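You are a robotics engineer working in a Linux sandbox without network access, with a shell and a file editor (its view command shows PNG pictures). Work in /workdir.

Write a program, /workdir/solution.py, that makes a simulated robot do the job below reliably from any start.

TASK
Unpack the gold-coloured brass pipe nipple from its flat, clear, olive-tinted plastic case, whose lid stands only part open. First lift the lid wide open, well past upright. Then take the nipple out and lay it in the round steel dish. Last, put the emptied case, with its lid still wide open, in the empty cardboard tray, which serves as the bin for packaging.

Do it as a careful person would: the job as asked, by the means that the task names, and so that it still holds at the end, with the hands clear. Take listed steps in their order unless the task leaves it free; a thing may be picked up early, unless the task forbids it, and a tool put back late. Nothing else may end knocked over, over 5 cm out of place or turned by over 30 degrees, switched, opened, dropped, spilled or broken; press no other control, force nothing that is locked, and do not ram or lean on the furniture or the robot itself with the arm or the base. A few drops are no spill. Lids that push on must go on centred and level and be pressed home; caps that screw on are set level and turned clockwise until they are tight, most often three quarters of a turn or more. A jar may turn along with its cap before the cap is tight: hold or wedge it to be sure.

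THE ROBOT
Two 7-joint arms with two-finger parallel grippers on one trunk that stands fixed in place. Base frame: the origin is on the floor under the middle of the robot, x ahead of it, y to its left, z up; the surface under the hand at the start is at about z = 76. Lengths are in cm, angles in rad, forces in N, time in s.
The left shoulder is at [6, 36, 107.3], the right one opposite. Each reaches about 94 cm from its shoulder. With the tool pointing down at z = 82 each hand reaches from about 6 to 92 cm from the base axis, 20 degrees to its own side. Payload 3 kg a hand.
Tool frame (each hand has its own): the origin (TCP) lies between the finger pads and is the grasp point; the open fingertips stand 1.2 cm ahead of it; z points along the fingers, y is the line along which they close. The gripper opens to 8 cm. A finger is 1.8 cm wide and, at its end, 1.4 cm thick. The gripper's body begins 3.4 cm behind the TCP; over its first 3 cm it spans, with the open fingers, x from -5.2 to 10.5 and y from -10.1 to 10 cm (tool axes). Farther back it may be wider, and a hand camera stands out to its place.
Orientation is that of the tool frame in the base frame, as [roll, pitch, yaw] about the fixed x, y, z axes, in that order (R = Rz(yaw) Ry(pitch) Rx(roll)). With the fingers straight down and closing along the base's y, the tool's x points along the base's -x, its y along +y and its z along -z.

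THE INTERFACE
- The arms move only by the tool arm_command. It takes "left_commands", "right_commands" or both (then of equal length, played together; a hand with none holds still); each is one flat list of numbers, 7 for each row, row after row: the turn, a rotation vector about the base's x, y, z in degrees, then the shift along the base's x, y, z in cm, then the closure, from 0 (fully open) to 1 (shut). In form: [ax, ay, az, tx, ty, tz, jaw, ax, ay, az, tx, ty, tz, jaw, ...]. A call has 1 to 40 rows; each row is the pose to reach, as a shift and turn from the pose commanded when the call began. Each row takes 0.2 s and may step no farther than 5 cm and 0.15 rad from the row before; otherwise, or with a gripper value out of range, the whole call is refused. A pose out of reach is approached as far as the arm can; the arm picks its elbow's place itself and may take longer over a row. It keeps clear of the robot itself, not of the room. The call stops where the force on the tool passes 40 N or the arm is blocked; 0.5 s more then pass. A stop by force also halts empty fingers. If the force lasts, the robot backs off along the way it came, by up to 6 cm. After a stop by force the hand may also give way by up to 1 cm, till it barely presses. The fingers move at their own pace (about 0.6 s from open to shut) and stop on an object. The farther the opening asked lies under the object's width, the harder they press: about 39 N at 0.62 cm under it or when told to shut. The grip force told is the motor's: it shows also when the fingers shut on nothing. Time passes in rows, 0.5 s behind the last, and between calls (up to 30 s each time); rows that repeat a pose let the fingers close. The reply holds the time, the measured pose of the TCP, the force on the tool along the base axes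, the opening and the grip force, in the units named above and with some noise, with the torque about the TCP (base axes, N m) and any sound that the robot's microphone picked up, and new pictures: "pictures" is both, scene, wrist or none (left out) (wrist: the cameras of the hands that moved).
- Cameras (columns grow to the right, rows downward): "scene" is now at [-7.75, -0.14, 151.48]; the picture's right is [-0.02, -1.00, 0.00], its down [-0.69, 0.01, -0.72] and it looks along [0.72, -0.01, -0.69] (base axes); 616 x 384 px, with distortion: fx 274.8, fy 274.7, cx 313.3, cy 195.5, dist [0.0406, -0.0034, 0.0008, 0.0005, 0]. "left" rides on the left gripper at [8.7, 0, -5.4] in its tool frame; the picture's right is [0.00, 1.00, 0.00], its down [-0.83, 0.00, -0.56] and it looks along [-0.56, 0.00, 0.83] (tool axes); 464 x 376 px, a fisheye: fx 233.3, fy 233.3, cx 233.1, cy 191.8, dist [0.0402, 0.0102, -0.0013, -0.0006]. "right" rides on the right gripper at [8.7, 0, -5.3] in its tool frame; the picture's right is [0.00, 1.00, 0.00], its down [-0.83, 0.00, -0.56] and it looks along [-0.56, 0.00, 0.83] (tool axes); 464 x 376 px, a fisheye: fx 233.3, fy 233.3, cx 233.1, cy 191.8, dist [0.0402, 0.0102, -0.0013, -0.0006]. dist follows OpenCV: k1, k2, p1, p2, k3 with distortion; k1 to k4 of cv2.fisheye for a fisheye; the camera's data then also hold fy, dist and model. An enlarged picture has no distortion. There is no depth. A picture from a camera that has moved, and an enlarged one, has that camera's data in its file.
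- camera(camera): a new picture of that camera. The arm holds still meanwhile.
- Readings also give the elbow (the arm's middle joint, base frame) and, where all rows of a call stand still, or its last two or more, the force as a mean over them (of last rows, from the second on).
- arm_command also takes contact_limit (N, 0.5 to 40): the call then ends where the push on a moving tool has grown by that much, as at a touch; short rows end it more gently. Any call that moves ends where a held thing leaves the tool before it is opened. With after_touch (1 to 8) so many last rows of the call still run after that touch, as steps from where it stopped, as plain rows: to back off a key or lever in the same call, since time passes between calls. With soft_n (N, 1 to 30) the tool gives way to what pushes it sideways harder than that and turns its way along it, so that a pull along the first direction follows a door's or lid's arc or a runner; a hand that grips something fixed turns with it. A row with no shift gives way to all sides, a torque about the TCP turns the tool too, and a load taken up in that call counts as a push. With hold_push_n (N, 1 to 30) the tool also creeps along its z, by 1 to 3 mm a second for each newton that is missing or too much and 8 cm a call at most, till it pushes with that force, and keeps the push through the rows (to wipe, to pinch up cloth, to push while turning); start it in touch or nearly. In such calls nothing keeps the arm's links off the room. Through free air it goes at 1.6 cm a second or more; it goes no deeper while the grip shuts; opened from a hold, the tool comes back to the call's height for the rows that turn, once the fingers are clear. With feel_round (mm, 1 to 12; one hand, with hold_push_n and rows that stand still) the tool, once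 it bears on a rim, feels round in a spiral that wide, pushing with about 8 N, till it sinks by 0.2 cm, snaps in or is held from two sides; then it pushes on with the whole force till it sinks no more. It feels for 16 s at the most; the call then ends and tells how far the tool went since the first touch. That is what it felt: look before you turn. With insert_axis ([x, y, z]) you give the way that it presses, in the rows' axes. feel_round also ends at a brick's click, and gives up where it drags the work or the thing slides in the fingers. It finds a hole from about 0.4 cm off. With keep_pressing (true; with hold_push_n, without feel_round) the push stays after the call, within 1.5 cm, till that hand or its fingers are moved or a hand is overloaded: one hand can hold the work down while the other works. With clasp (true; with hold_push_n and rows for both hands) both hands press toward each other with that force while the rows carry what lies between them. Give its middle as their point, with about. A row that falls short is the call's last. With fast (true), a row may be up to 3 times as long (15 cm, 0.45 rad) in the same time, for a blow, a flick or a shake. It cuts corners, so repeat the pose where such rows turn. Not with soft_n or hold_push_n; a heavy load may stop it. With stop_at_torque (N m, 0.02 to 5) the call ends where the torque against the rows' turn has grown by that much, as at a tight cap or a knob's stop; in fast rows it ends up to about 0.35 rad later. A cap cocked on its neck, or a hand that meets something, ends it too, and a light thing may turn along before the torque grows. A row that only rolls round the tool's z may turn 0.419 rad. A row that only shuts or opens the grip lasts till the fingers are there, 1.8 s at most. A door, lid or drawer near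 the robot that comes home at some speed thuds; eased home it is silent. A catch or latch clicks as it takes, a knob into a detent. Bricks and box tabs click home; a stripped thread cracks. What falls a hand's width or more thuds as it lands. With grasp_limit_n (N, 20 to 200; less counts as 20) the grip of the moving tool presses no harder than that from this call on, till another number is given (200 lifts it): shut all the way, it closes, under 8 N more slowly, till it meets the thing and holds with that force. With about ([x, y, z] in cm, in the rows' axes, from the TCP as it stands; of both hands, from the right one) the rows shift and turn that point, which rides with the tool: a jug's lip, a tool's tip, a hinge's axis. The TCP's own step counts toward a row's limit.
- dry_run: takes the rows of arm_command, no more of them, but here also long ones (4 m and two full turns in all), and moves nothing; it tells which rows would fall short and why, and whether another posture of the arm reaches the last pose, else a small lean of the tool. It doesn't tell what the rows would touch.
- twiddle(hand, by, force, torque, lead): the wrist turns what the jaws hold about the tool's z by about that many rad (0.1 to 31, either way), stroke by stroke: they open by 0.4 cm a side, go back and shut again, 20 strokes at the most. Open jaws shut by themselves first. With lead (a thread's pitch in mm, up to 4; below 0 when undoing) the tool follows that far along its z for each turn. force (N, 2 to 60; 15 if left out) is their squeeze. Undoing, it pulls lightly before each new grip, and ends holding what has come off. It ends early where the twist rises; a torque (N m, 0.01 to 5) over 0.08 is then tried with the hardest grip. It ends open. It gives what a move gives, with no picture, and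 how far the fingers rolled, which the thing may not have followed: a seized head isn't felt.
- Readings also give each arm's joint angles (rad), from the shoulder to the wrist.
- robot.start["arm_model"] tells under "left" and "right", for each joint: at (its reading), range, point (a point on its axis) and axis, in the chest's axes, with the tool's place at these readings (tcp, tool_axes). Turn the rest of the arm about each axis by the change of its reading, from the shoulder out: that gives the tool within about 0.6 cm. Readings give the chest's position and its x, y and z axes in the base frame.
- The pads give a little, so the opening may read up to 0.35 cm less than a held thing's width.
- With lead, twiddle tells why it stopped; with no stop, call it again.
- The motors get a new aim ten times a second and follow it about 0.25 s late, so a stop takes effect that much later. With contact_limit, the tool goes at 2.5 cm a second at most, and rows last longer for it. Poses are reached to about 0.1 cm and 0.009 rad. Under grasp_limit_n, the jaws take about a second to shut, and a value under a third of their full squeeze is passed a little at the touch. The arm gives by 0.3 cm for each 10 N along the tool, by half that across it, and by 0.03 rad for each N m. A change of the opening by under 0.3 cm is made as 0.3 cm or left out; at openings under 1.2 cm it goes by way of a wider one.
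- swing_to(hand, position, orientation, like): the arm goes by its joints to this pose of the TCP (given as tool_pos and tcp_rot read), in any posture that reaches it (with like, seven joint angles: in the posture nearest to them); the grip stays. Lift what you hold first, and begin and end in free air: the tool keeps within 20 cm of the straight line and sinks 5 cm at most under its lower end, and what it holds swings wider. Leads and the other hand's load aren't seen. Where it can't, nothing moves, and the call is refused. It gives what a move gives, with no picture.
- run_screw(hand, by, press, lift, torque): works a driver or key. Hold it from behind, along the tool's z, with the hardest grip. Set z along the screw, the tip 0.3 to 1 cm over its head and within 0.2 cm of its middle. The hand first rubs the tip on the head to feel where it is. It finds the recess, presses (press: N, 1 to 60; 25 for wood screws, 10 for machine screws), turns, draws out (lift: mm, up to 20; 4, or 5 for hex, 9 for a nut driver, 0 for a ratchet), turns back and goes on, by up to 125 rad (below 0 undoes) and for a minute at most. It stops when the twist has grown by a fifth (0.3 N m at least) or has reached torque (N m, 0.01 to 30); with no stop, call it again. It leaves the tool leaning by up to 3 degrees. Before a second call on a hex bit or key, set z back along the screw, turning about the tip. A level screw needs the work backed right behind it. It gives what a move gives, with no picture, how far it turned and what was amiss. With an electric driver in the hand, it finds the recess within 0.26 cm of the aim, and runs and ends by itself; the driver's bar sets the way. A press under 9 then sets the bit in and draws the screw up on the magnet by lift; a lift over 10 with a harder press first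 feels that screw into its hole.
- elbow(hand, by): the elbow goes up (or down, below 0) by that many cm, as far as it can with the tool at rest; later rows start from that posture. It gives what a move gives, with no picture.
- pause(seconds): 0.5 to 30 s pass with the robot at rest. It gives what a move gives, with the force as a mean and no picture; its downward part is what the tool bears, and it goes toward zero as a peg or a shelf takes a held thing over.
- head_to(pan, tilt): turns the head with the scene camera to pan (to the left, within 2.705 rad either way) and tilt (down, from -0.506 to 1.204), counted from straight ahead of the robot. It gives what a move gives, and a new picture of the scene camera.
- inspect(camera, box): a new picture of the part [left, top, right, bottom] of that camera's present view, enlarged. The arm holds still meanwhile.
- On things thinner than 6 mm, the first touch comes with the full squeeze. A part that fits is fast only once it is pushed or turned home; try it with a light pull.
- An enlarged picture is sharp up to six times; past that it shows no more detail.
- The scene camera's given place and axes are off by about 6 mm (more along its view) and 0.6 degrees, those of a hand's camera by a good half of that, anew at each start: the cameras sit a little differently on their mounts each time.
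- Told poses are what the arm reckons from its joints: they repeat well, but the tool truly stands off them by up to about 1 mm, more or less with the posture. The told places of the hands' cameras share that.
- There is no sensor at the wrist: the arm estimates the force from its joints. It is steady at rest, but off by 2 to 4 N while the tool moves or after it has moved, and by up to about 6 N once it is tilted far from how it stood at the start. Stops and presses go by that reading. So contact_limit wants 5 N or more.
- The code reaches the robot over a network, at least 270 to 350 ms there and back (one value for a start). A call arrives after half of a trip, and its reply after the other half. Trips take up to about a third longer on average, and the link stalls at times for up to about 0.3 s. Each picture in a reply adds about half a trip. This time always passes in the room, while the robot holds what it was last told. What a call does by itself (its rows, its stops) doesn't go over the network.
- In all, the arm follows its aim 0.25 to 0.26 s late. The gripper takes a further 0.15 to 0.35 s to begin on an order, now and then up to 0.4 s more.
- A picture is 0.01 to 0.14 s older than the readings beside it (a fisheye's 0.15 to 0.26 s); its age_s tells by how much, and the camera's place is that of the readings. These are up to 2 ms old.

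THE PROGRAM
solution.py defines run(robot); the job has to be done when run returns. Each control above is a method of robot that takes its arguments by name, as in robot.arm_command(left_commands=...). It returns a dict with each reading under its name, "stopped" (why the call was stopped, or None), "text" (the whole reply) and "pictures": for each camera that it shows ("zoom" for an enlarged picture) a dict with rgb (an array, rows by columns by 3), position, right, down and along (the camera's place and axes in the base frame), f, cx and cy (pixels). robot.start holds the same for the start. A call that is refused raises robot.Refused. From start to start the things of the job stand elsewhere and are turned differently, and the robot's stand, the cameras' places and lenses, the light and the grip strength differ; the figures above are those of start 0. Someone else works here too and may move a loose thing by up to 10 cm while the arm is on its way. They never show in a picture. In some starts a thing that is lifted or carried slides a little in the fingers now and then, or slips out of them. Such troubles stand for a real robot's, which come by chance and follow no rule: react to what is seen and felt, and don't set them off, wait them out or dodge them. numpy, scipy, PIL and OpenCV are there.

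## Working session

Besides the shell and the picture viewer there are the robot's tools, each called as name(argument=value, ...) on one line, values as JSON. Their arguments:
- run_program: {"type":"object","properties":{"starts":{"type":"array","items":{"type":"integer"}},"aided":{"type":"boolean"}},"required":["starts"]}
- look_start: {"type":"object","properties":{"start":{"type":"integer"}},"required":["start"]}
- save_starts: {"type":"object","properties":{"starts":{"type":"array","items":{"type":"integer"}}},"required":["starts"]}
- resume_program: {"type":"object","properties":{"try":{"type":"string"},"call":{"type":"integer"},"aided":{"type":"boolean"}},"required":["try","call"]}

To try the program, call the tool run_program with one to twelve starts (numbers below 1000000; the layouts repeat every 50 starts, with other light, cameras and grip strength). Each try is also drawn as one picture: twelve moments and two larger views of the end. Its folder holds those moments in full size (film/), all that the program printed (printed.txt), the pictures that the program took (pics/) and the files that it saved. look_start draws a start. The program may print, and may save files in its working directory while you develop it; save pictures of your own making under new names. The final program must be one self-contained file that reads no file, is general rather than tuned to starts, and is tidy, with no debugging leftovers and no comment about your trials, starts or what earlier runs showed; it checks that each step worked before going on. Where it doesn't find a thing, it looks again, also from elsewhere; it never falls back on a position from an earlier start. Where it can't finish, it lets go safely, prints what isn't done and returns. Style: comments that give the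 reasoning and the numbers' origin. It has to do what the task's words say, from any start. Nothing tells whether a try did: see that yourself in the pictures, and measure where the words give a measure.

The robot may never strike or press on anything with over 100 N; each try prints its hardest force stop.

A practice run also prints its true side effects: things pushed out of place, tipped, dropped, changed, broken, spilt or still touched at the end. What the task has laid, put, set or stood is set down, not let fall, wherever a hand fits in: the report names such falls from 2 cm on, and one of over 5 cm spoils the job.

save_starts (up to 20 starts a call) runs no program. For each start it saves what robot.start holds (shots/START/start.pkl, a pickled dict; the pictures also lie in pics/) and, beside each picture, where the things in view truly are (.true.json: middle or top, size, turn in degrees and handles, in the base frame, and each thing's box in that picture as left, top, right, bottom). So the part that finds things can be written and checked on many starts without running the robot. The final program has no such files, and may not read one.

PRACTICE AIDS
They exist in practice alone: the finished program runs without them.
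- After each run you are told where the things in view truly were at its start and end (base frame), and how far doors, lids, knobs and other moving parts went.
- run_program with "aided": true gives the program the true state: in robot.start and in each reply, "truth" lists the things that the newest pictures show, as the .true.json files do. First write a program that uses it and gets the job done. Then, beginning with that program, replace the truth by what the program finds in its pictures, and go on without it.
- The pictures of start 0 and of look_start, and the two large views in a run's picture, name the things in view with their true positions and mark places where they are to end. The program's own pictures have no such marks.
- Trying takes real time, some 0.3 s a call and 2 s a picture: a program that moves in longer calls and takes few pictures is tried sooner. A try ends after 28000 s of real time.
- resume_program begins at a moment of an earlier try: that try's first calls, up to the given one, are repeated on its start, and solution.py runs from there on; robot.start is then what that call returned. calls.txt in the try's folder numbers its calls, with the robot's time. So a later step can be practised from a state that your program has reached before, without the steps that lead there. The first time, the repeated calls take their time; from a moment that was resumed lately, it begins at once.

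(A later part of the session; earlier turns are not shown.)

View /workdir/runs/025_start35/film.png

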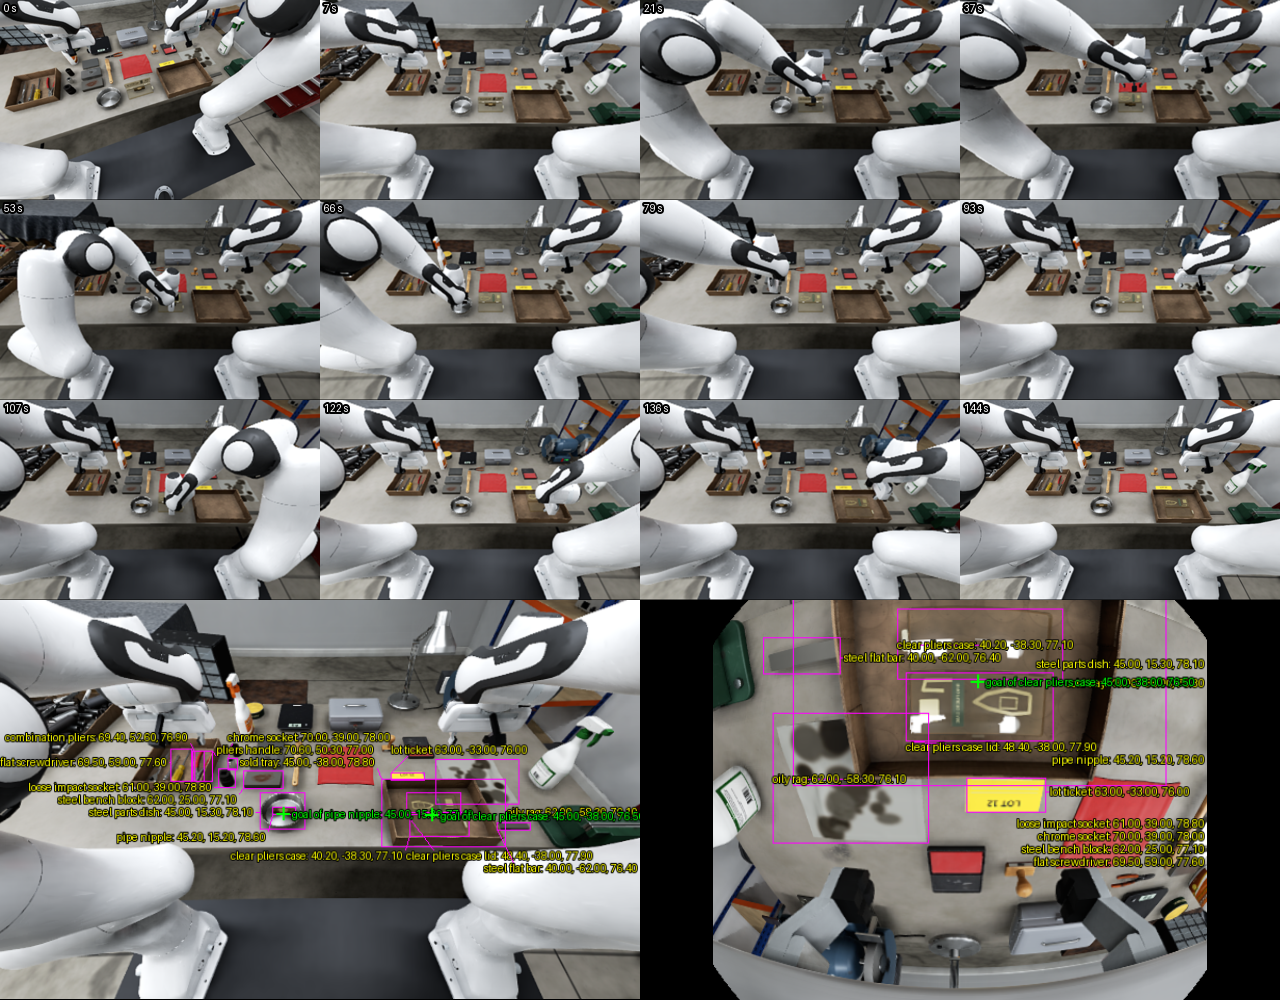

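run_program(starts=[40,41,42,43,44,45,46,47,48,49])

```text
start 40: the program ran to its end; ended at 151 s after 66 calls; force stops 0; side effects: none; picture: runs/026_start40/film.png
truly, at the start (base frame, cm): clear pliers case lid middle [58.3, 5.0, 81.6], turned to 71.0 degrees (shut 0.0, open 170.0); pipe nipple middle [56.7, 4.9, 77.4], turned -90.0 degrees; dish top [53.3, 36.9, 77.4], turned 124.0 degrees; clear pliers case middle [54.8, 4.6, 76.7], turned -180.0 degrees; sold tray top [55.0, -28.0, 76.5], turned 0.0 degrees; steel parts dish middle [53.3, 36.9, 78.1], turned 124.0 degrees; steel bench block middle [72.0, 35.0, 77.1], turned -90.0 degrees; sold tray middle [55.0, -28.0, 78.9], turned 0.0 degrees; coin middle [68.0, -14.0, 76.1], turned -90.0 degrees; loose impact socket middle [71.0, 49.0, 78.8], turned -90.0 degrees; lot ticket middle [73.0, -23.0, 76.0], turned -90.0 degrees; wire brush middle [80.0, 22.0, 78.0], turned 0.0 degrees; machinist riser block middle [83.0, 35.0, 77.1], turned -90.0 degrees; chrome socket middle [80.0, 49.0, 78.0], turned -90.0 degrees; greasy socket middle [88.0, 49.0, 78.5], turned -90.0 degrees; microfibre cloth middle [81.2, 1.8, 76.3], its own corners [[69.8, 13.6, 76.3], [69.3, -8.9, 76.3], [91.9, -9.5, 76.3], [92.4, 12.9, 76.4]], 100% lying open
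truly, at the end (base frame, cm): clear pliers case lid middle [59.1, -28.4, 77.9], turned to 170.0 degrees (shut 0.0, open 170.0); pipe nipple middle [53.4, 36.3, 78.6], turned -88.0 degrees; dish top [53.3, 36.9, 77.4], turned 124.0 degrees; clear pliers case middle [50.8, -28.6, 77.2], turned 179.0 degrees; sold tray top [55.0, -28.0, 76.5], turned 0.0 degrees; steel parts dish middle [53.3, 36.9, 78.1], turned 124.0 degrees; sold tray middle [55.0, -28.0, 78.8], turned 0.0 degrees; steel flat bar middle [50.0, -52.0, 76.4], turned -90.0 degrees; loose impact socket middle [71.0, 49.0, 78.8], turned -90.0 degrees; steel bench block middle [72.0, 35.0, 77.1], turned -90.0 degrees; oily rag middle [71.9, -48.3, 76.1], its own corners [[60.1, -36.3, 76.1], [60.0, -60.1, 76.1], [83.3, -60.6, 76.1], [84.0, -36.6, 76.1]], 100% lying open; oil sprayer trigger middle [67.3, -73.0, 98.5], turned to -0.0 degrees (shut 0.0, open 20.0); vice jaw middle [42.5, -71.0, 83.0], slid to 0.0 (shut 0.0, open 8.0); lot ticket middle [73.0, -23.0, 76.0], turned -90.0 degrees; chrome socket middle [80.0, 49.0, 78.0], turned -90.0 degrees; vice screw bar middle [35.1, -71.0, 80.6], turned to 0.0 degrees (shut 0.0, open 200.0)
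truly, parts that move: clear pliers case lid turns from 0 (shut) to 170 (open) degrees: 71 at the start, 71 to 170 on the way, 170 at the end; oil sprayer trigger turns from 0 (shut) to 20 (open) degrees: -0 at the start, -0 to -0 on the way, -0 at the end; vice jaw slides from 0 (shut) to 80 (open) mm: 0 at the start, 0 to 0 on the way, 0 at the end; vice screw bar turns from 0 (shut) to 200 (open) degrees: 0 at the start, 0 to 0 on the way, 0 at the end; pliers handle turns from 0 (shut) to 32 (open) degrees: 1.2 at the start, 0.8 to 1.2 on the way, 1.2 at the end
Done: the nipple lies in the dish and the open case in the tray.

start 41: the program ran to its end; ended at 151 s after 66 calls; force stops 0; side effects: none; picture: runs/026_start41/film.png
truly, at the start (base frame, cm): clear pliers case lid middle [53.3, 0.0, 81.6], turned to 71.0 degrees (shut 0.0, open 170.0); pipe nipple middle [51.7, -0.1, 77.4], turned -90.0 degrees; dish top [48.1, 24.7, 77.4], turned -13.0 degrees; clear pliers case middle [49.8, -0.4, 76.7], turned -180.0 degrees; sold tray top [50.0, -33.0, 76.5], turned 0.0 degrees; steel parts dish middle [48.1, 24.7, 78.1], turned -13.0 degrees; sold tray middle [50.0, -33.0, 78.9], turned 0.0 degrees; lot ticket middle [68.0, -28.0, 76.0], turned -90.0 degrees; steel bench block middle [67.0, 30.0, 77.1], turned -90.0 degrees; rubber stamp middle [86.0, -23.0, 79.9], turned -90.0 degrees; microfibre cloth middle [76.2, -3.2, 76.3], its own corners [[64.8, 8.6, 76.3], [64.3, -13.9, 76.3], [86.9, -14.5, 76.3], [87.4, 7.9, 76.4]], 100% lying open; loose impact socket middle [66.0, 44.0, 78.8], turned -90.0 degrees; ink pad middle [87.0, -36.0, 76.8], turned -90.0 degrees; wire brush middle [75.0, 17.0, 78.0], turned 0.0 degrees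; oily rag middle [66.9, -53.3, 76.1], its own corners [[55.1, -41.3, 76.1], [55.0, -65.1, 76.1], [78.3, -65.6, 76.1], [79.0, -41.6, 76.1]], 100% lying open; machinist riser block middle [78.0, 30.0, 77.1], turned -90.0 degrees
truly, at the end (base frame, cm): clear pliers case lid middle [54.1, -33.5, 77.9], turned to 170.0 degrees (shut 0.0, open 170.0); pipe nipple middle [48.2, 24.4, 78.6], turned -88.0 degrees; dish top [48.1, 24.7, 77.4], turned -13.0 degrees; clear pliers case middle [45.9, -33.7, 77.2], turned 179.0 degrees; sold tray top [50.0, -33.0, 76.5], turned 0.0 degrees; sold tray middle [50.0, -33.0, 78.8], turned 0.0 degrees; loose impact socket middle [66.0, 44.0, 78.8], turned -90.0 degrees; steel parts dish middle [48.1, 24.7, 78.1], turned -13.0 degrees; steel flat bar middle [45.0, -57.0, 76.4], turned -90.0 degrees; steel bench block middle [67.0, 30.0, 77.1], turned -90.0 degrees; oily rag middle [66.9, -53.3, 76.1], its own corners [[55.1, -41.3, 76.1], [55.0, -65.1, 76.1], [78.3, -65.6, 76.1], [79.0, -41.6, 76.1]], 100% lying open; lot ticket middle [68.0, -28.0, 76.0], turned -90.0 degrees; chrome socket middle [75.0, 44.0, 78.0], turned -90.0 degrees; oil sprayer trigger middle [62.3, -78.0, 98.5], turned to -0.0 degrees (shut 0.0, open 20.0); machinist riser block middle [78.0, 30.0, 77.1], turned -90.0 degrees; pliers handle middle [75.6, 55.3, 77.0], turned to 0.8 degrees (shut 0.0, open 32.0)
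truly, parts that move: clear pliers case lid turns from 0 (shut) to 170 (open) degrees: 71 at the start, 71 to 170 on the way, 170 at the end; pliers handle turns from 0 (shut) to 32 (open) degrees: 0.8 at the start, 0.8 to 1.2 on the way, 0.8 at the end; oil sprayer trigger turns from 0 (shut) to 20 (open) degrees: -0 at the start, -0 to -0 on the way, -0 at the end; vice jaw slides from 0 (shut) to 80 (open) mm: 0 at the start, 0 to 0 on the way, 0 at the end
Done: the nipple lies in the dish and the open case in the tray.

start 42: the program ran to its end; ended at 145 s after 68 calls; force stops 0; side effects: none; picture: runs/026_start42/film.png
truly, at the start (base frame, cm): clear pliers case lid middle [53.3, 0.0, 81.6], turned to 71.0 degrees (shut 0.0, open 170.0); pipe nipple middle [51.7, -0.1, 77.4], turned -90.0 degrees; dish top [49.0, 37.3, 77.4], turned 77.0 degrees; clear pliers case middle [49.8, -0.4, 76.7], turned -180.0 degrees; sold tray top [50.0, -33.0, 76.5], turned 0.0 degrees; lot ticket middle [68.0, -28.0, 76.0], turned -90.0 degrees; coin middle [63.0, -19.0, 76.1], turned -90.0 degrees; sold tray middle [50.0, -33.0, 78.9], turned 0.0 degrees; steel bench block middle [67.0, 30.0, 77.1], turned -90.0 degrees; wire brush middle [75.0, 17.0, 78.0], turned 0.0 degrees; machinist riser block middle [78.0, 30.0, 77.1], turned -90.0 degrees; steel parts dish middle [49.0, 37.3, 78.1], turned 77.0 degrees; loose impact socket middle [66.0, 44.0, 78.8], turned -90.0 degrees; rubber stamp middle [86.0, -23.0, 79.9], turned -90.0 degrees; ink pad middle [87.0, -36.0, 76.8], turned -90.0 degrees; chrome socket middle [75.0, 44.0, 78.0], turned -90.0 degrees
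truly, at the end (base frame, cm): clear pliers case lid middle [53.6, -33.1, 77.9], turned to 170.0 degrees (shut 0.0, open 170.0); pipe nipple middle [49.1, 37.0, 78.6], turned -87.0 degrees; dish top [49.0, 37.3, 77.4], turned 77.0 degrees; clear pliers case middle [45.3, -33.3, 77.1], turned 178.0 degrees; sold tray top [50.0, -33.0, 76.5], turned 0.0 degrees; steel parts dish middle [49.0, 37.3, 78.1], turned 77.0 degrees; sold tray middle [50.0, -33.0, 78.8], turned 0.0 degrees; loose impact socket middle [66.0, 44.0, 78.8], turned -90.0 degrees; steel flat bar middle [45.0, -57.0, 76.4], turned -90.0 degrees; steel bench block middle [67.0, 30.0, 77.1], turned -90.0 degrees; oily rag middle [67.0, -53.3, 76.1], its own corners [[55.1, -41.3, 76.1], [55.0, -65.1, 76.1], [78.4, -65.6, 76.1], [79.0, -41.6, 76.1]], 100% lying open; lot ticket middle [68.0, -28.0, 76.0], turned -90.0 degrees; chrome socket middle [75.0, 44.0, 78.0], turned -90.0 degrees; oil sprayer trigger middle [62.3, -78.0, 98.5], turned to -0.0 degrees (shut 0.0, open 20.0); machinist riser block middle [78.0, 30.0, 77.1], turned -90.0 degrees; pliers handle middle [75.6, 55.3, 77.0], turned to 0.8 degrees (shut 0.0, open 32.0)
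truly, parts that move: clear pliers case lid turns from 0 (shut) to 170 (open) degrees: 71 at the start, 71 to 170 on the way, 170 at the end; oil sprayer trigger turns from 0 (shut) to 20 (open) degrees: -0 at the start, -0 to -0 on the way, -0 at the end; vice jaw slides from 0 (shut) to 80 (open) mm: 0 at the start, 0 to 0 on the way, 0 at the end; pliers handle turns from 0 (shut) to 32 (open) degrees: 1.2 at the start, 0.8 to 1.2 on the way, 0.8 at the end
Done: the nipple lies in the dish and the open case in the tray.

start 43: the program ran to its end; ended at 143 s after 66 calls; force stops 0; side effects: none; picture: runs/026_start43/film.png
truly, at the start (base frame, cm): clear pliers case lid middle [58.3, 5.0, 81.6], turned to 71.0 degrees (shut 0.0, open 170.0); pipe nipple middle [56.7, 4.9, 77.4], turned -90.0 degrees; dish top [52.8, 28.6, 77.4], turned -109.0 degrees; clear pliers case middle [54.8, 4.6, 76.7], turned -180.0 degrees; sold tray top [55.0, -28.0, 76.5], turned 0.0 degrees; sold tray middle [55.0, -28.0, 78.9], turned 0.0 degrees; steel parts dish middle [52.8, 28.6, 78.1], turned -109.0 degrees; lot ticket middle [73.0, -23.0, 76.0], turned -90.0 degrees; microfibre cloth middle [81.2, 1.8, 76.3], its own corners [[69.8, 13.6, 76.3], [69.3, -8.9, 76.3], [91.9, -9.5, 76.3], [92.4, 12.9, 76.4]], 100% lying open; steel bench block middle [72.0, 35.0, 77.1], turned -90.0 degrees; rubber stamp middle [91.0, -18.0, 79.9], turned -90.0 degrees; wire brush middle [80.0, 22.0, 78.0], turned 0.0 degrees; ink pad middle [92.0, -31.0, 76.8], turned -90.0 degrees; loose impact socket middle [71.0, 49.0, 78.8], turned -90.0 degrees; oily rag middle [71.9, -48.3, 76.1], its own corners [[60.1, -36.3, 76.1], [60.0, -60.1, 76.1], [83.3,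 -60.6, 76.1], [84.0, -36.6, 76.1]], 100% lying open
truly, at the end (base frame, cm): clear pliers case lid middle [59.3, -28.0, 77.9], turned to 170.0 degrees (shut 0.0, open 170.0); pipe nipple middle [53.3, 27.9, 78.6], turned -91.0 degrees; dish top [52.8, 28.6, 77.4], turned -109.0 degrees; clear pliers case middle [51.0, -28.3, 77.2], turned 179.0 degrees; sold tray top [55.0, -28.0, 76.5], turned 0.0 degrees; steel parts dish middle [52.8, 28.6, 78.1], turned -109.0 degrees; sold tray middle [55.0, -28.0, 78.8], turned 0.0 degrees; steel flat bar middle [50.0, -52.0, 76.4], turned -90.0 degrees; loose impact socket middle [71.0, 49.0, 78.8], turned -90.0 degrees; steel bench block middle [72.0, 35.0, 77.1], turned -90.0 degrees; oily rag middle [71.9, -48.3, 76.1], its own corners [[60.1, -36.3, 76.1], [60.0, -60.1, 76.1], [83.3, -60.6, 76.1], [84.0, -36.6, 76.1]], 100% lying open; oil sprayer trigger middle [67.3, -73.0, 98.5], turned to -0.0 degrees (shut 0.0, open 20.0); vice jaw middle [42.5, -71.0, 83.0], slid to 0.0 (shut 0.0, open 8.0); lot ticket middle [73.0, -23.0, 76.0], turned -90.0 degrees; chrome socket middle [80.0, 49.0, 78.0], turned -90.0 degrees; vice screw bar middle [35.1, -71.0, 80.6], turned to 0.0 degrees (shut 0.0, open 200.0)
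truly, parts that move: clear pliers case lid turns from 0 (shut) to 170 (open) degrees: 71 at the start, 71 to 170 on the way, 170 at the end; oil sprayer trigger turns from 0 (shut) to 20 (open) degrees: -0 at the start, -0 to -0 on the way, -0 at the end; vice jaw slides from 0 (shut) to 80 (open) mm: 0 at the start, 0 to 0 on the way, 0 at the end; vice screw bar turns from 0 (shut) to 200 (open) degrees: 0 at the start, 0 to 0 on the way, 0 at the end; pliers handle turns from 0 (shut) to 32 (open) degrees: 1.2 at the start, 1.2 to 1.2 on the way, 1.2 at the end
Done: the nipple lies in the dish and the open case in the tray.

start 44: the program ran to its end; ended at 150 s after 66 calls; force stops 0; side effects: none; picture: runs/026_start44/film.png
truly, at the start (base frame, cm): clear pliers case lid middle [53.3, -5.0, 81.6], turned to 71.0 degrees (shut 0.0, open 170.0); pipe nipple middle [51.7, -5.1, 77.4], turned -90.0 degrees; dish top [43.9, 16.7, 77.4], turned -108.0 degrees; clear pliers case middle [49.8, -5.4, 76.7], turned -180.0 degrees; sold tray top [50.0, -38.0, 76.5], turned 0.0 degrees; steel parts dish middle [43.9, 16.7, 78.1], turned -108.0 degrees; sold tray middle [50.0, -38.0, 78.9], turned 0.0 degrees; steel bench block middle [67.0, 25.0, 77.1], turned -90.0 degrees; lot ticket middle [68.0, -33.0, 76.0], turned -90.0 degrees; wire brush middle [75.0, 12.0, 78.0], turned 0.0 degrees; machinist riser block middle [78.0, 25.0, 77.1], turned -90.0 degrees; microfibre cloth middle [76.2, -8.2, 76.3], its own corners [[64.8, 3.6, 76.3], [64.3, -18.9, 76.3], [86.9, -19.5, 76.3], [87.4, 2.9, 76.4]], 100% lying open; loose impact socket middle [66.0, 39.0, 78.8], turned -90.0 degrees; rubber stamp middle [86.0, -28.0, 79.9], turned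 -90.0 degrees; oily rag middle [66.9, -58.3, 76.1], its own corners [[55.1, -46.3, 76.1], [55.0, -70.1, 76.1], [78.3, -70.6, 76.1], [79.0, -46.6, 76.1]], 100% lying open; ink pad middle [87.0, -41.0, 76.8], turned -90.0 degrees
truly, at the end (base frame, cm): clear pliers case lid middle [53.6, -38.3, 77.9], turned to 170.0 degrees (shut 0.0, open 170.0); pipe nipple middle [43.7, 16.1, 78.6], turned -88.0 degrees; dish top [43.9, 16.7, 77.4], turned -108.0 degrees; clear pliers case middle [45.3, -38.6, 77.1], turned 179.0 degrees; sold tray top [50.0, -38.0, 76.5], turned 0.0 degrees; sold tray middle [50.0, -38.0, 78.8], turned 0.0 degrees; loose impact socket middle [66.0, 39.0, 78.8], turned -90.0 degrees; lot ticket middle [68.0, -33.0, 76.0], turned -90.0 degrees; steel bench block middle [67.0, 25.0, 77.1], turned -90.0 degrees; steel flat bar middle [45.0, -62.0, 76.4], turned -90.0 degrees; steel parts dish middle [43.9, 16.7, 78.1], turned -108.0 degrees; chrome socket middle [75.0, 39.0, 78.0], turned -90.0 degrees; oily rag middle [66.9, -58.3, 76.1], its own corners [[55.1, -46.3, 76.1], [55.0, -70.1, 76.1], [78.3, -70.6, 76.1], [79.0, -46.6, 76.1]], 100% lying open; flat screwdriver middle [74.5, 59.0, 77.6], turned 0.0 degrees; pliers handle middle [75.6, 50.3, 77.0], turned to 0.8 degrees (shut 0.0, open 32.0); combination pliers middle [74.4, 52.6, 76.9], turned 0.0 degrees
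truly, parts that move: clear pliers case lid turns from 0 (shut) to 170 (open) degrees: 71 at the start, 71 to 170 on the way, 170 at the end; pliers handle turns from 0 (shut) to 32 (open) degrees: 0.8 at the start, 0.8 to 1.2 on the way, 0.8 at the end
Done: the nipple lies in the dish and the open case in the tray.

start 45: the program ran to its end; ended at 142 s after 66 calls; force stops 0; side effects: none; picture: runs/026_start45/film.png
truly, at the start (base frame, cm): clear pliers case lid middle [48.3, 5.0, 81.6], turned to 71.0 degrees (shut 0.0, open 170.0); pipe nipple middle [46.7, 4.9, 77.4], turned -90.0 degrees; dish top [39.5, 33.2, 77.4], turned 164.0 degrees; clear pliers case middle [44.8, 4.6, 76.7], turned -180.0 degrees; sold tray top [45.0, -28.0, 76.5], turned 0.0 degrees; coin middle [58.0, -14.0, 76.1], turned -90.0 degrees; sold tray middle [45.0, -28.0, 78.9], turned 0.0 degrees; lot ticket middle [63.0, -23.0, 76.0], turned -90.0 degrees; steel bench block middle [62.0, 35.0, 77.1], turned -90.0 degrees; wire brush middle [70.0, 22.0, 78.0], turned 0.0 degrees; machinist riser block middle [73.0, 35.0, 77.1], turned -90.0 degrees; loose impact socket middle [61.0, 49.0, 78.8], turned -90.0 degrees; microfibre cloth middle [71.2, 1.8, 76.3], its own corners [[59.8, 13.6, 76.3], [59.3, -8.9, 76.3], [81.9, -9.5, 76.3], [82.4, 12.9, 76.4]], 100% lying open; spray bottle trigger middle [89.3, 47.0, 98.5], turned to -0.0 degrees (shut 0.0, open 20.0); steel parts dish middle [39.5, 33.2, 78.1], turned 164.0 degrees; chrome socket middle [70.0, 49.0, 78.0], turned -90.0 degrees
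truly, at the end (base frame, cm): clear pliers case lid middle [49.3, -28.2, 77.9], turned to 170.0 degrees (shut 0.0, open 170.0); pipe nipple middle [39.6, 32.6, 78.6], turned -88.0 degrees; dish top [39.5, 33.2, 77.4], turned 164.0 degrees; clear pliers case middle [41.0, -28.6, 77.2], turned 180.0 degrees; sold tray top [45.0, -28.0, 76.5], turned 0.0 degrees; loose impact socket middle [61.0, 49.0, 78.8], turned -90.0 degrees; steel parts dish middle [39.5, 33.2, 78.1], turned 164.0 degrees; sold tray middle [45.0, -28.0, 78.8], turned 0.0 degrees; steel bench block middle [62.0, 35.0, 77.1], turned -90.0 degrees; oily rag middle [61.9, -48.3, 76.1], its own corners [[50.1, -36.3, 76.1], [50.0, -60.1, 76.1], [73.3, -60.6, 76.1], [74.0, -36.6, 76.1]], 100% lying open; steel flat bar middle [40.0, -52.0, 76.4], turned -90.0 degrees; oil sprayer trigger middle [57.3, -73.0, 98.5], turned to -0.0 degrees (shut 0.0, open 20.0); chrome socket middle [70.0, 49.0, 78.0], turned -90.0 degrees; lot ticket middle [63.0, -23.0, 76.0], turned -90.0 degrees; machinist riser block middle [73.0, 35.0, 77.1], turned -90.0 degrees; greasy socket middle [78.0, 49.0, 78.5], turned -90.0 degrees
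truly, parts that move: clear pliers case lid turns from 0 (shut) to 170 (open) degrees: 71 at the start, 71 to 170 on the way, 170 at the end; spray bottle trigger turns from 0 (shut) to 20 (open) degrees: -0 at the start, -0 to -0 on the way, -0 at the end; oil sprayer trigger turns from 0 (shut) to 20 (open) degrees: -0 at the start, -0 to -0 on the way, -0 at the end; vice jaw slides from 0 (shut) to 80 (open) mm: 0 at the start, 0 to 0 on the way, 0 at the end; pliers handle turns from 0 (shut) to 32 (open) degrees: 1.2 at the start, 0.8 to 1.2 on the way, 0.8 at the end
Done: the nipple lies in the dish and the open case in the tray.

start 46: the program ran to its end; ended at 144 s after 66 calls; force stops 0; side effects: none; picture: runs/026_start46/film.png
truly, at the start (base frame, cm): clear pliers case lid middle [53.3, 5.0, 81.6], turned to 71.0 degrees (shut 0.0, open 170.0); pipe nipple middle [51.7, 4.9, 77.4], turned -90.0 degrees; dish top [47.4, 41.6, 77.4], turned 63.0 degrees; clear pliers case middle [49.8, 4.6, 76.7], turned -180.0 degrees; sold tray top [50.0, -28.0, 76.5], turned 0.0 degrees; steel parts dish middle [47.4, 41.6, 78.1], turned 63.0 degrees; sold tray middle [50.0, -28.0, 78.9], turned 0.0 degrees; lot ticket middle [68.0, -23.0, 76.0], turned -90.0 degrees; steel bench block middle [67.0, 35.0, 77.1], turned -90.0 degrees; loose impact socket middle [66.0, 49.0, 78.8], turned -90.0 degrees; microfibre cloth middle [76.2, 1.8, 76.3], its own corners [[64.8, 13.6, 76.3], [64.3, -8.9, 76.3], [86.9, -9.5, 76.3], [87.4, 12.9, 76.4]], 100% lying open
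truly, at the end (base frame, cm): clear pliers case lid middle [53.9, -28.4, 77.9], turned to 170.0 degrees (shut 0.0, open 170.0); pipe nipple middle [47.5, 41.4, 78.6], turned -88.0 degrees; dish top [47.4, 41.6, 77.4], turned 63.0 degrees; clear pliers case middle [45.6, -28.6, 77.1], turned 179.0 degrees; sold tray top [50.0, -28.0, 76.5], turned 0.0 degrees; steel parts dish middle [47.4, 41.6, 78.1], turned 63.0 degrees; sold tray middle [50.0, -28.0, 78.8], turned 0.0 degrees; steel flat bar middle [45.0, -52.0, 76.4], turned -90.0 degrees; loose impact socket middle [66.0, 49.0, 78.8], turned -90.0 degrees; steel bench block middle [67.0, 35.0, 77.1], turned -90.0 degrees; oily rag middle [66.9, -48.3, 76.1], its own corners [[55.1, -36.3, 76.1], [55.0, -60.1, 76.1], [78.3, -60.6, 76.1], [79.0, -36.6, 76.1]], 100% lying open; oil sprayer trigger middle [62.3, -73.0, 98.5], turned to -0.0 degrees (shut 0.0, open 20.0); chrome socket middle [75.0, 49.0, 78.0], turned -90.0 degrees; lot ticket middle [68.0, -23.0, 76.0], turned -90.0 degrees; machinist riser block middle [78.0, 35.0, 77.1], turned -90.0 degrees; vice jaw middle [37.5, -71.0, 83.0], slid to 0.0 (shut 0.0, open 8.0)
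truly, parts that move: clear pliers case lid turns from 0 (shut) to 170 (open) degrees: 71 at the start, 71 to 170 on the way, 170 at the end; pliers handle turns from 0 (shut) to 32 (open) degrees: 0.8 at the start, 0.8 to 1.2 on the way, 0.8 at the end; oil sprayer trigger turns from 0 (shut) to 20 (open) degrees: -0 at the start, -0 to -0 on the way, -0 at the end; vice jaw slides from 0 (shut) to 80 (open) mm: 0 at the start, 0 to 0 on the way, 0 at the end
Done: the nipple lies in the dish and the open case in the tray.

start 47: the program ran to its end; ended at 150 s after 66 calls; force stops 0; side effects: none; picture: runs/026_start47/film.png
truly, at the start (base frame, cm): clear pliers case lid middle [53.3, -5.0, 81.6], turned to 71.0 degrees (shut 0.0, open 170.0); pipe nipple middle [51.7, -5.1, 77.4], turned -90.0 degrees; dish top [44.8, 38.0, 77.4], turned 11.0 degrees; clear pliers case middle [49.8, -5.4, 76.7], turned -180.0 degrees; sold tray top [50.0, -38.0, 76.5], turned 0.0 degrees; steel bench block middle [67.0, 25.0, 77.1], turned -90.0 degrees; wire brush middle [75.0, 12.0, 78.0], turned 0.0 degrees; coin middle [63.0, -24.0, 76.1], turned -90.0 degrees; loose impact socket middle [66.0, 39.0, 78.8], turned -90.0 degrees; machinist riser block middle [78.0, 25.0, 77.1], turned -90.0 degrees; lot ticket middle [68.0, -33.0, 76.0], turned -90.0 degrees; steel parts dish middle [44.8, 38.0, 78.1], turned 11.0 degrees; sold tray middle [50.0, -38.0, 78.9], turned 0.0 degrees; chrome socket middle [75.0, 39.0, 78.0], turned -90.0 degrees; microfibre cloth middle [76.2, -8.2, 76.3], its own corners [[64.8, 3.6, 76.3], [64.3, -18.9, 76.3], [86.9, -19.5, 76.3], [87.4, 2.9, 76.4]], 100% lying open; rubber stamp middle [86.0, -28.0, 79.9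], turned -90.0 degrees
truly, at the end (base frame, cm): clear pliers case lid middle [53.8, -38.0, 77.9], turned to 170.0 degrees (shut 0.0, open 170.0); pipe nipple middle [44.8, 37.5, 78.6], turned -88.0 degrees; dish top [44.8, 38.0, 77.4], turned 11.0 degrees; clear pliers case middle [45.5, -38.4, 77.1], turned 180.0 degrees; sold tray top [50.0, -38.0, 76.5], turned 0.0 degrees; sold tray middle [50.0, -38.0, 78.8], turned 0.0 degrees; steel parts dish middle [44.8, 38.0, 78.1], turned 11.0 degrees; loose impact socket middle [66.0, 39.0, 78.8], turned -90.0 degrees; lot ticket middle [68.0, -33.0, 76.0], turned -90.0 degrees; steel bench block middle [67.0, 25.0, 77.1], turned -90.0 degrees; steel flat bar middle [45.0, -62.0, 76.4], turned -90.0 degrees; chrome socket middle [75.0, 39.0, 78.0], turned -90.0 degrees; oily rag middle [66.9, -58.3, 76.1], its own corners [[55.1, -46.3, 76.1], [55.0, -70.1, 76.1], [78.3, -70.6, 76.1], [79.0, -46.6, 76.1]], 100% lying open; flat screwdriver middle [74.5, 59.0, 77.6], turned 0.0 degrees; pliers handle middle [75.6, 50.3, 77.0], turned to 0.8 degrees (shut 0.0, open 32.0); combination pliers middle [74.4, 52.6, 76.9], turned 0.0 degrees
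truly, parts that move: clear pliers case lid turns from 0 (shut) to 170 (open) degrees: 71 at the start, 71 to 170 on the way, 170 at the end; pliers handle turns from 0 (shut) to 32 (open) degrees: 0.8 at the start, 0.8 to 1.2 on the way, 0.8 at the end
Done: the nipple lies in the dish and the open case in the tray.

start 48: the program ran to its end; ended at 144 s after 66 calls; force stops 0; side effects: none; picture: runs/026_start48/film.png
truly, at the start (base frame, cm): clear pliers case lid middle [48.3, 0.0, 81.6], turned to 71.0 degrees (shut 0.0, open 170.0); pipe nipple middle [46.7, -0.1, 77.4], turned -90.0 degrees; dish top [41.1, 20.5, 77.4], turned 51.0 degrees; clear pliers case middle [44.8, -0.4, 76.7], turned -180.0 degrees; sold tray top [45.0, -33.0, 76.5], turned 0.0 degrees; steel bench block middle [62.0, 30.0, 77.1], turned -90.0 degrees; wire brush middle [70.0, 17.0, 78.0], turned 0.0 degrees; machinist riser block middle [73.0, 30.0, 77.1], turned -90.0 degrees; loose impact socket middle [61.0, 44.0, 78.8], turned -90.0 degrees; chrome socket middle [70.0, 44.0, 78.0], turned -90.0 degrees; spray bottle trigger middle [89.3, 42.0, 98.5], turned to -0.0 degrees (shut 0.0, open 20.0); greasy socket middle [78.0, 44.0, 78.5], turned -90.0 degrees; lapping plate middle [85.0, 30.0, 76.7], turned -90.0 degrees; steel parts dish middle [41.1, 20.5, 78.1], turned 51.0 degrees; coin middle [58.0, -19.0, 76.1], turned -90.0 degrees; lot ticket middle [63.0, -28.0, 76.0], turned -90.0 degrees
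truly, at the end (base frame, cm): clear pliers case lid middle [49.3, -33.2, 77.9], turned to 169.9 degrees (shut 0.0, open 170.0); pipe nipple middle [41.3, 20.3, 78.6], turned -88.0 degrees; dish top [41.1, 20.5, 77.4], turned 51.0 degrees; clear pliers case middle [41.0, -33.6, 77.2], turned 180.0 degrees; sold tray top [45.0, -33.0, 76.5], turned 0.0 degrees; loose impact socket middle [61.0, 44.0, 78.8], turned -90.0 degrees; sold tray middle [45.0, -33.0, 78.8], turned 0.0 degrees; steel bench block middle [62.0, 30.0, 77.1], turned -90.0 degrees; chrome socket middle [70.0, 44.0, 78.0], turned -90.0 degrees; lot ticket middle [63.0, -28.0, 76.0], turned -90.0 degrees; oily rag middle [61.9, -53.3, 76.1], its own corners [[50.1, -41.3, 76.1], [50.0, -65.1, 76.1], [73.3, -65.6, 76.1], [74.0, -41.6, 76.1]], 100% lying open; steel flat bar middle [40.0, -57.0, 76.4], turned -90.0 degrees; steel parts dish middle [41.1, 20.5, 78.1], turned 51.0 degrees; machinist riser block middle [73.0, 30.0, 77.1], turned -90.0 degrees; pliers handle middle [70.6, 55.3, 77.0], turned to 0.8 degrees (shut 0.0, open 32.0); greasy socket middle [78.0, 44.0, 78.5], turned -90.0 degrees
truly, parts that move: clear pliers case lid turns from 0 (shut) to 170 (open) degrees: 71 at the start, 71 to 170 on the way, 169.9 at the end; spray bottle trigger turns from 0 (shut) to 20 (open) degrees: -0 at the start, -0 to -0 on the way, -0 at the end; pliers handle turns from 0 (shut) to 32 (open) degrees: 0.8 at the start, 0.8 to 1.2 on the way, 0.8 at the end; oil sprayer trigger turns from 0 (shut) to 20 (open) degrees: -0 at the start, -0 to -0 on the way, -0 at the end
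Done: the nipple lies in the dish and the open case in the tray.

start 49: the program ran to its end; ended at 149 s after 66 calls; force stops 0; side effects: none; picture: runs/026_start49/film.png
truly, at the start (base frame, cm): clear pliers case lid middle [58.3, 0.0, 81.6], turned to 71.0 degrees (shut 0.0, open 170.0); pipe nipple middle [56.7, -0.1, 77.4], turned -90.0 degrees; dish top [55.4, 24.2, 77.4], turned 109.0 degrees; clear pliers case middle [54.8, -0.4, 76.7], turned -180.0 degrees; sold tray top [55.0, -33.0, 76.5], turned 0.0 degrees; sold tray middle [55.0, -33.0, 78.9], turned 0.0 degrees; steel parts dish middle [55.4, 24.2, 78.1], turned 109.0 degrees; lot ticket middle [73.0, -28.0, 76.0], turned -90.0 degrees; oily rag middle [71.9, -53.3, 76.1], its own corners [[60.1, -41.3, 76.1], [60.0, -65.1, 76.1], [83.3, -65.6, 76.1], [84.0, -41.6, 76.1]], 100% lying open; steel bench block middle [72.0, 30.0, 77.1], turned -90.0 degrees; steel flat bar middle [50.0, -57.0, 76.4], turned -90.0 degrees; ink pad middle [92.0, -36.0, 76.8], turned -90.0 degrees; rubber stamp middle [91.0, -23.0, 79.9], turned -90.0 degrees; loose impact socket middle [71.0, 44.0, 78.8], turned -90.0 degrees; wire brush middle [80.0, 17.0, 78.0], turned 0.0 degrees; microfibre cloth middle [81.2, -3.2, 76.3], its own corners [[69.8, 8.6, 76.3], [69.3, -13.9, 76.3], [91.9, -14.5, 76.3], [92.4, 7.9, 76.4]], 100% lying open
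truly, at the end (base frame, cm): clear pliers case lid middle [59.2, -33.2, 77.9], turned to 170.0 degrees (shut 0.0, open 170.0); pipe nipple middle [55.4, 23.8, 78.6], turned -89.0 degrees; dish top [55.4, 24.2, 77.4], turned 109.0 degrees; clear pliers case middle [50.9, -33.4, 77.2], turned 179.0 degrees; sold tray top [55.0, -33.0, 76.5], turned 0.0 degrees; sold tray middle [55.0, -33.0, 78.8], turned 0.0 degrees; steel parts dish middle [55.4, 24.2, 78.1], turned 109.0 degrees; steel flat bar middle [50.0, -57.0, 76.4], turned -90.0 degrees; loose impact socket middle [71.0, 44.0, 78.8], turned -90.0 degrees; steel bench block middle [72.0, 30.0, 77.1], turned -90.0 degrees; oily rag middle [71.9, -53.3, 76.1], its own corners [[60.1, -41.3, 76.1], [60.0, -65.1, 76.1], [83.3, -65.6, 76.1], [84.0, -41.6, 76.1]], 100% lying open; lot ticket middle [73.0, -28.0, 76.0], turned -90.0 degrees; chrome socket middle [80.0, 44.0, 78.0], turned -90.0 degrees; oil sprayer trigger middle [67.3, -78.0, 98.5], turned to -0.0 degrees (shut 0.0, open 20.0); vice jaw middle [42.5, -76.0, 83.0], slid to 0.0 (shut 0.0, open 8.0); flat screwdriver middle [79.5, 64.0, 77.6], turned 0.0 degrees
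truly, parts that move: clear pliers case lid turns from 0 (shut) to 170 (open) degrees: 71 at the start, 71 to 170 on the way, 170 at the end; oil sprayer trigger turns from 0 (shut) to 20 (open) degrees: -0 at the start, -0 to -0 on the way, -0 at the end; vice jaw slides from 0 (shut) to 80 (open) mm: 0 at the start, 0 to 0 on the way, 0 at the end; pliers handle turns from 0 (shut) to 32 (open) degrees: 1.2 at the start, 0.8 to 1.2 on the way, 0.8 at the end
Done: the nipple lies in the dish and the open case in the tray.
```

View /workdir/runs/026_start49/film.png

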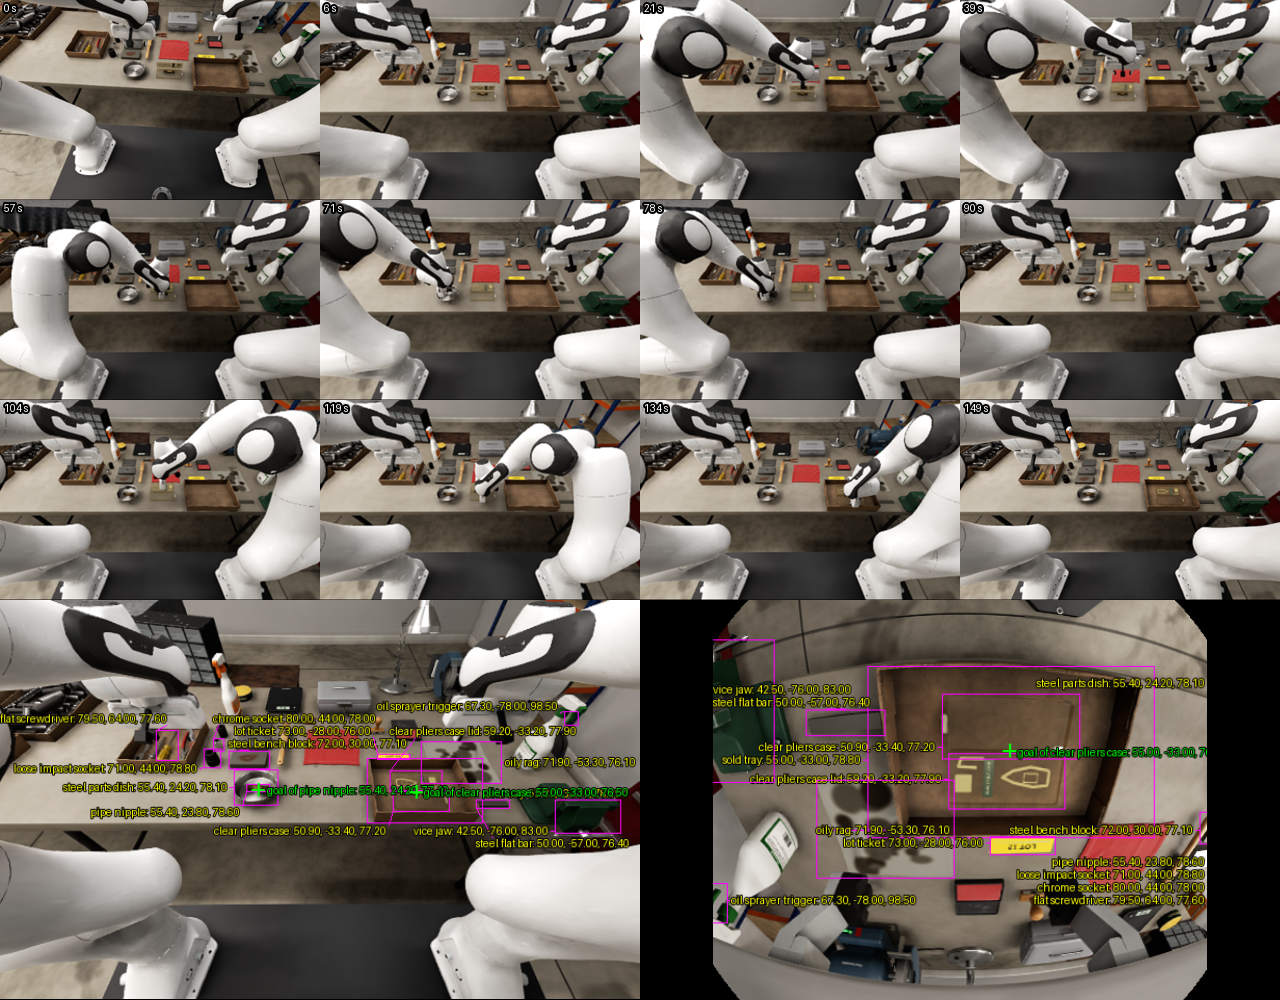

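```bash
cd /workdir; cmp solution.py runs/026_start49/solution.py && cmp solution.py runs/024_start160/solution.py && echo same; cat runs/02[456]_start*/printed.txt | sort | uniq -c; grep -n "^import\|^from\|print(\|pickle\|truth" solution.py; grep -il "thud\|crack" runs/02[456]_start*/calls.txt; wc -l solution.py
```

```text
same
     28 Done: the nipple lies in the dish and the open case in the tray.
12:import cv2
13:import numpy as np
14:from scipy import fft, optimize, signal
15:from scipy.spatial.transform import Rotation
663:                print(f'While trying to {aim}: {setback}.')
910:            print(f'Stopped: {trouble}.')
912:        print('Not done: ' + '; '.join(aim for aim, _, _ in job.to_do) + '.')
914:        print('Done: the nipple lies in the dish and the open case in the tray.')
914 solution.py
```

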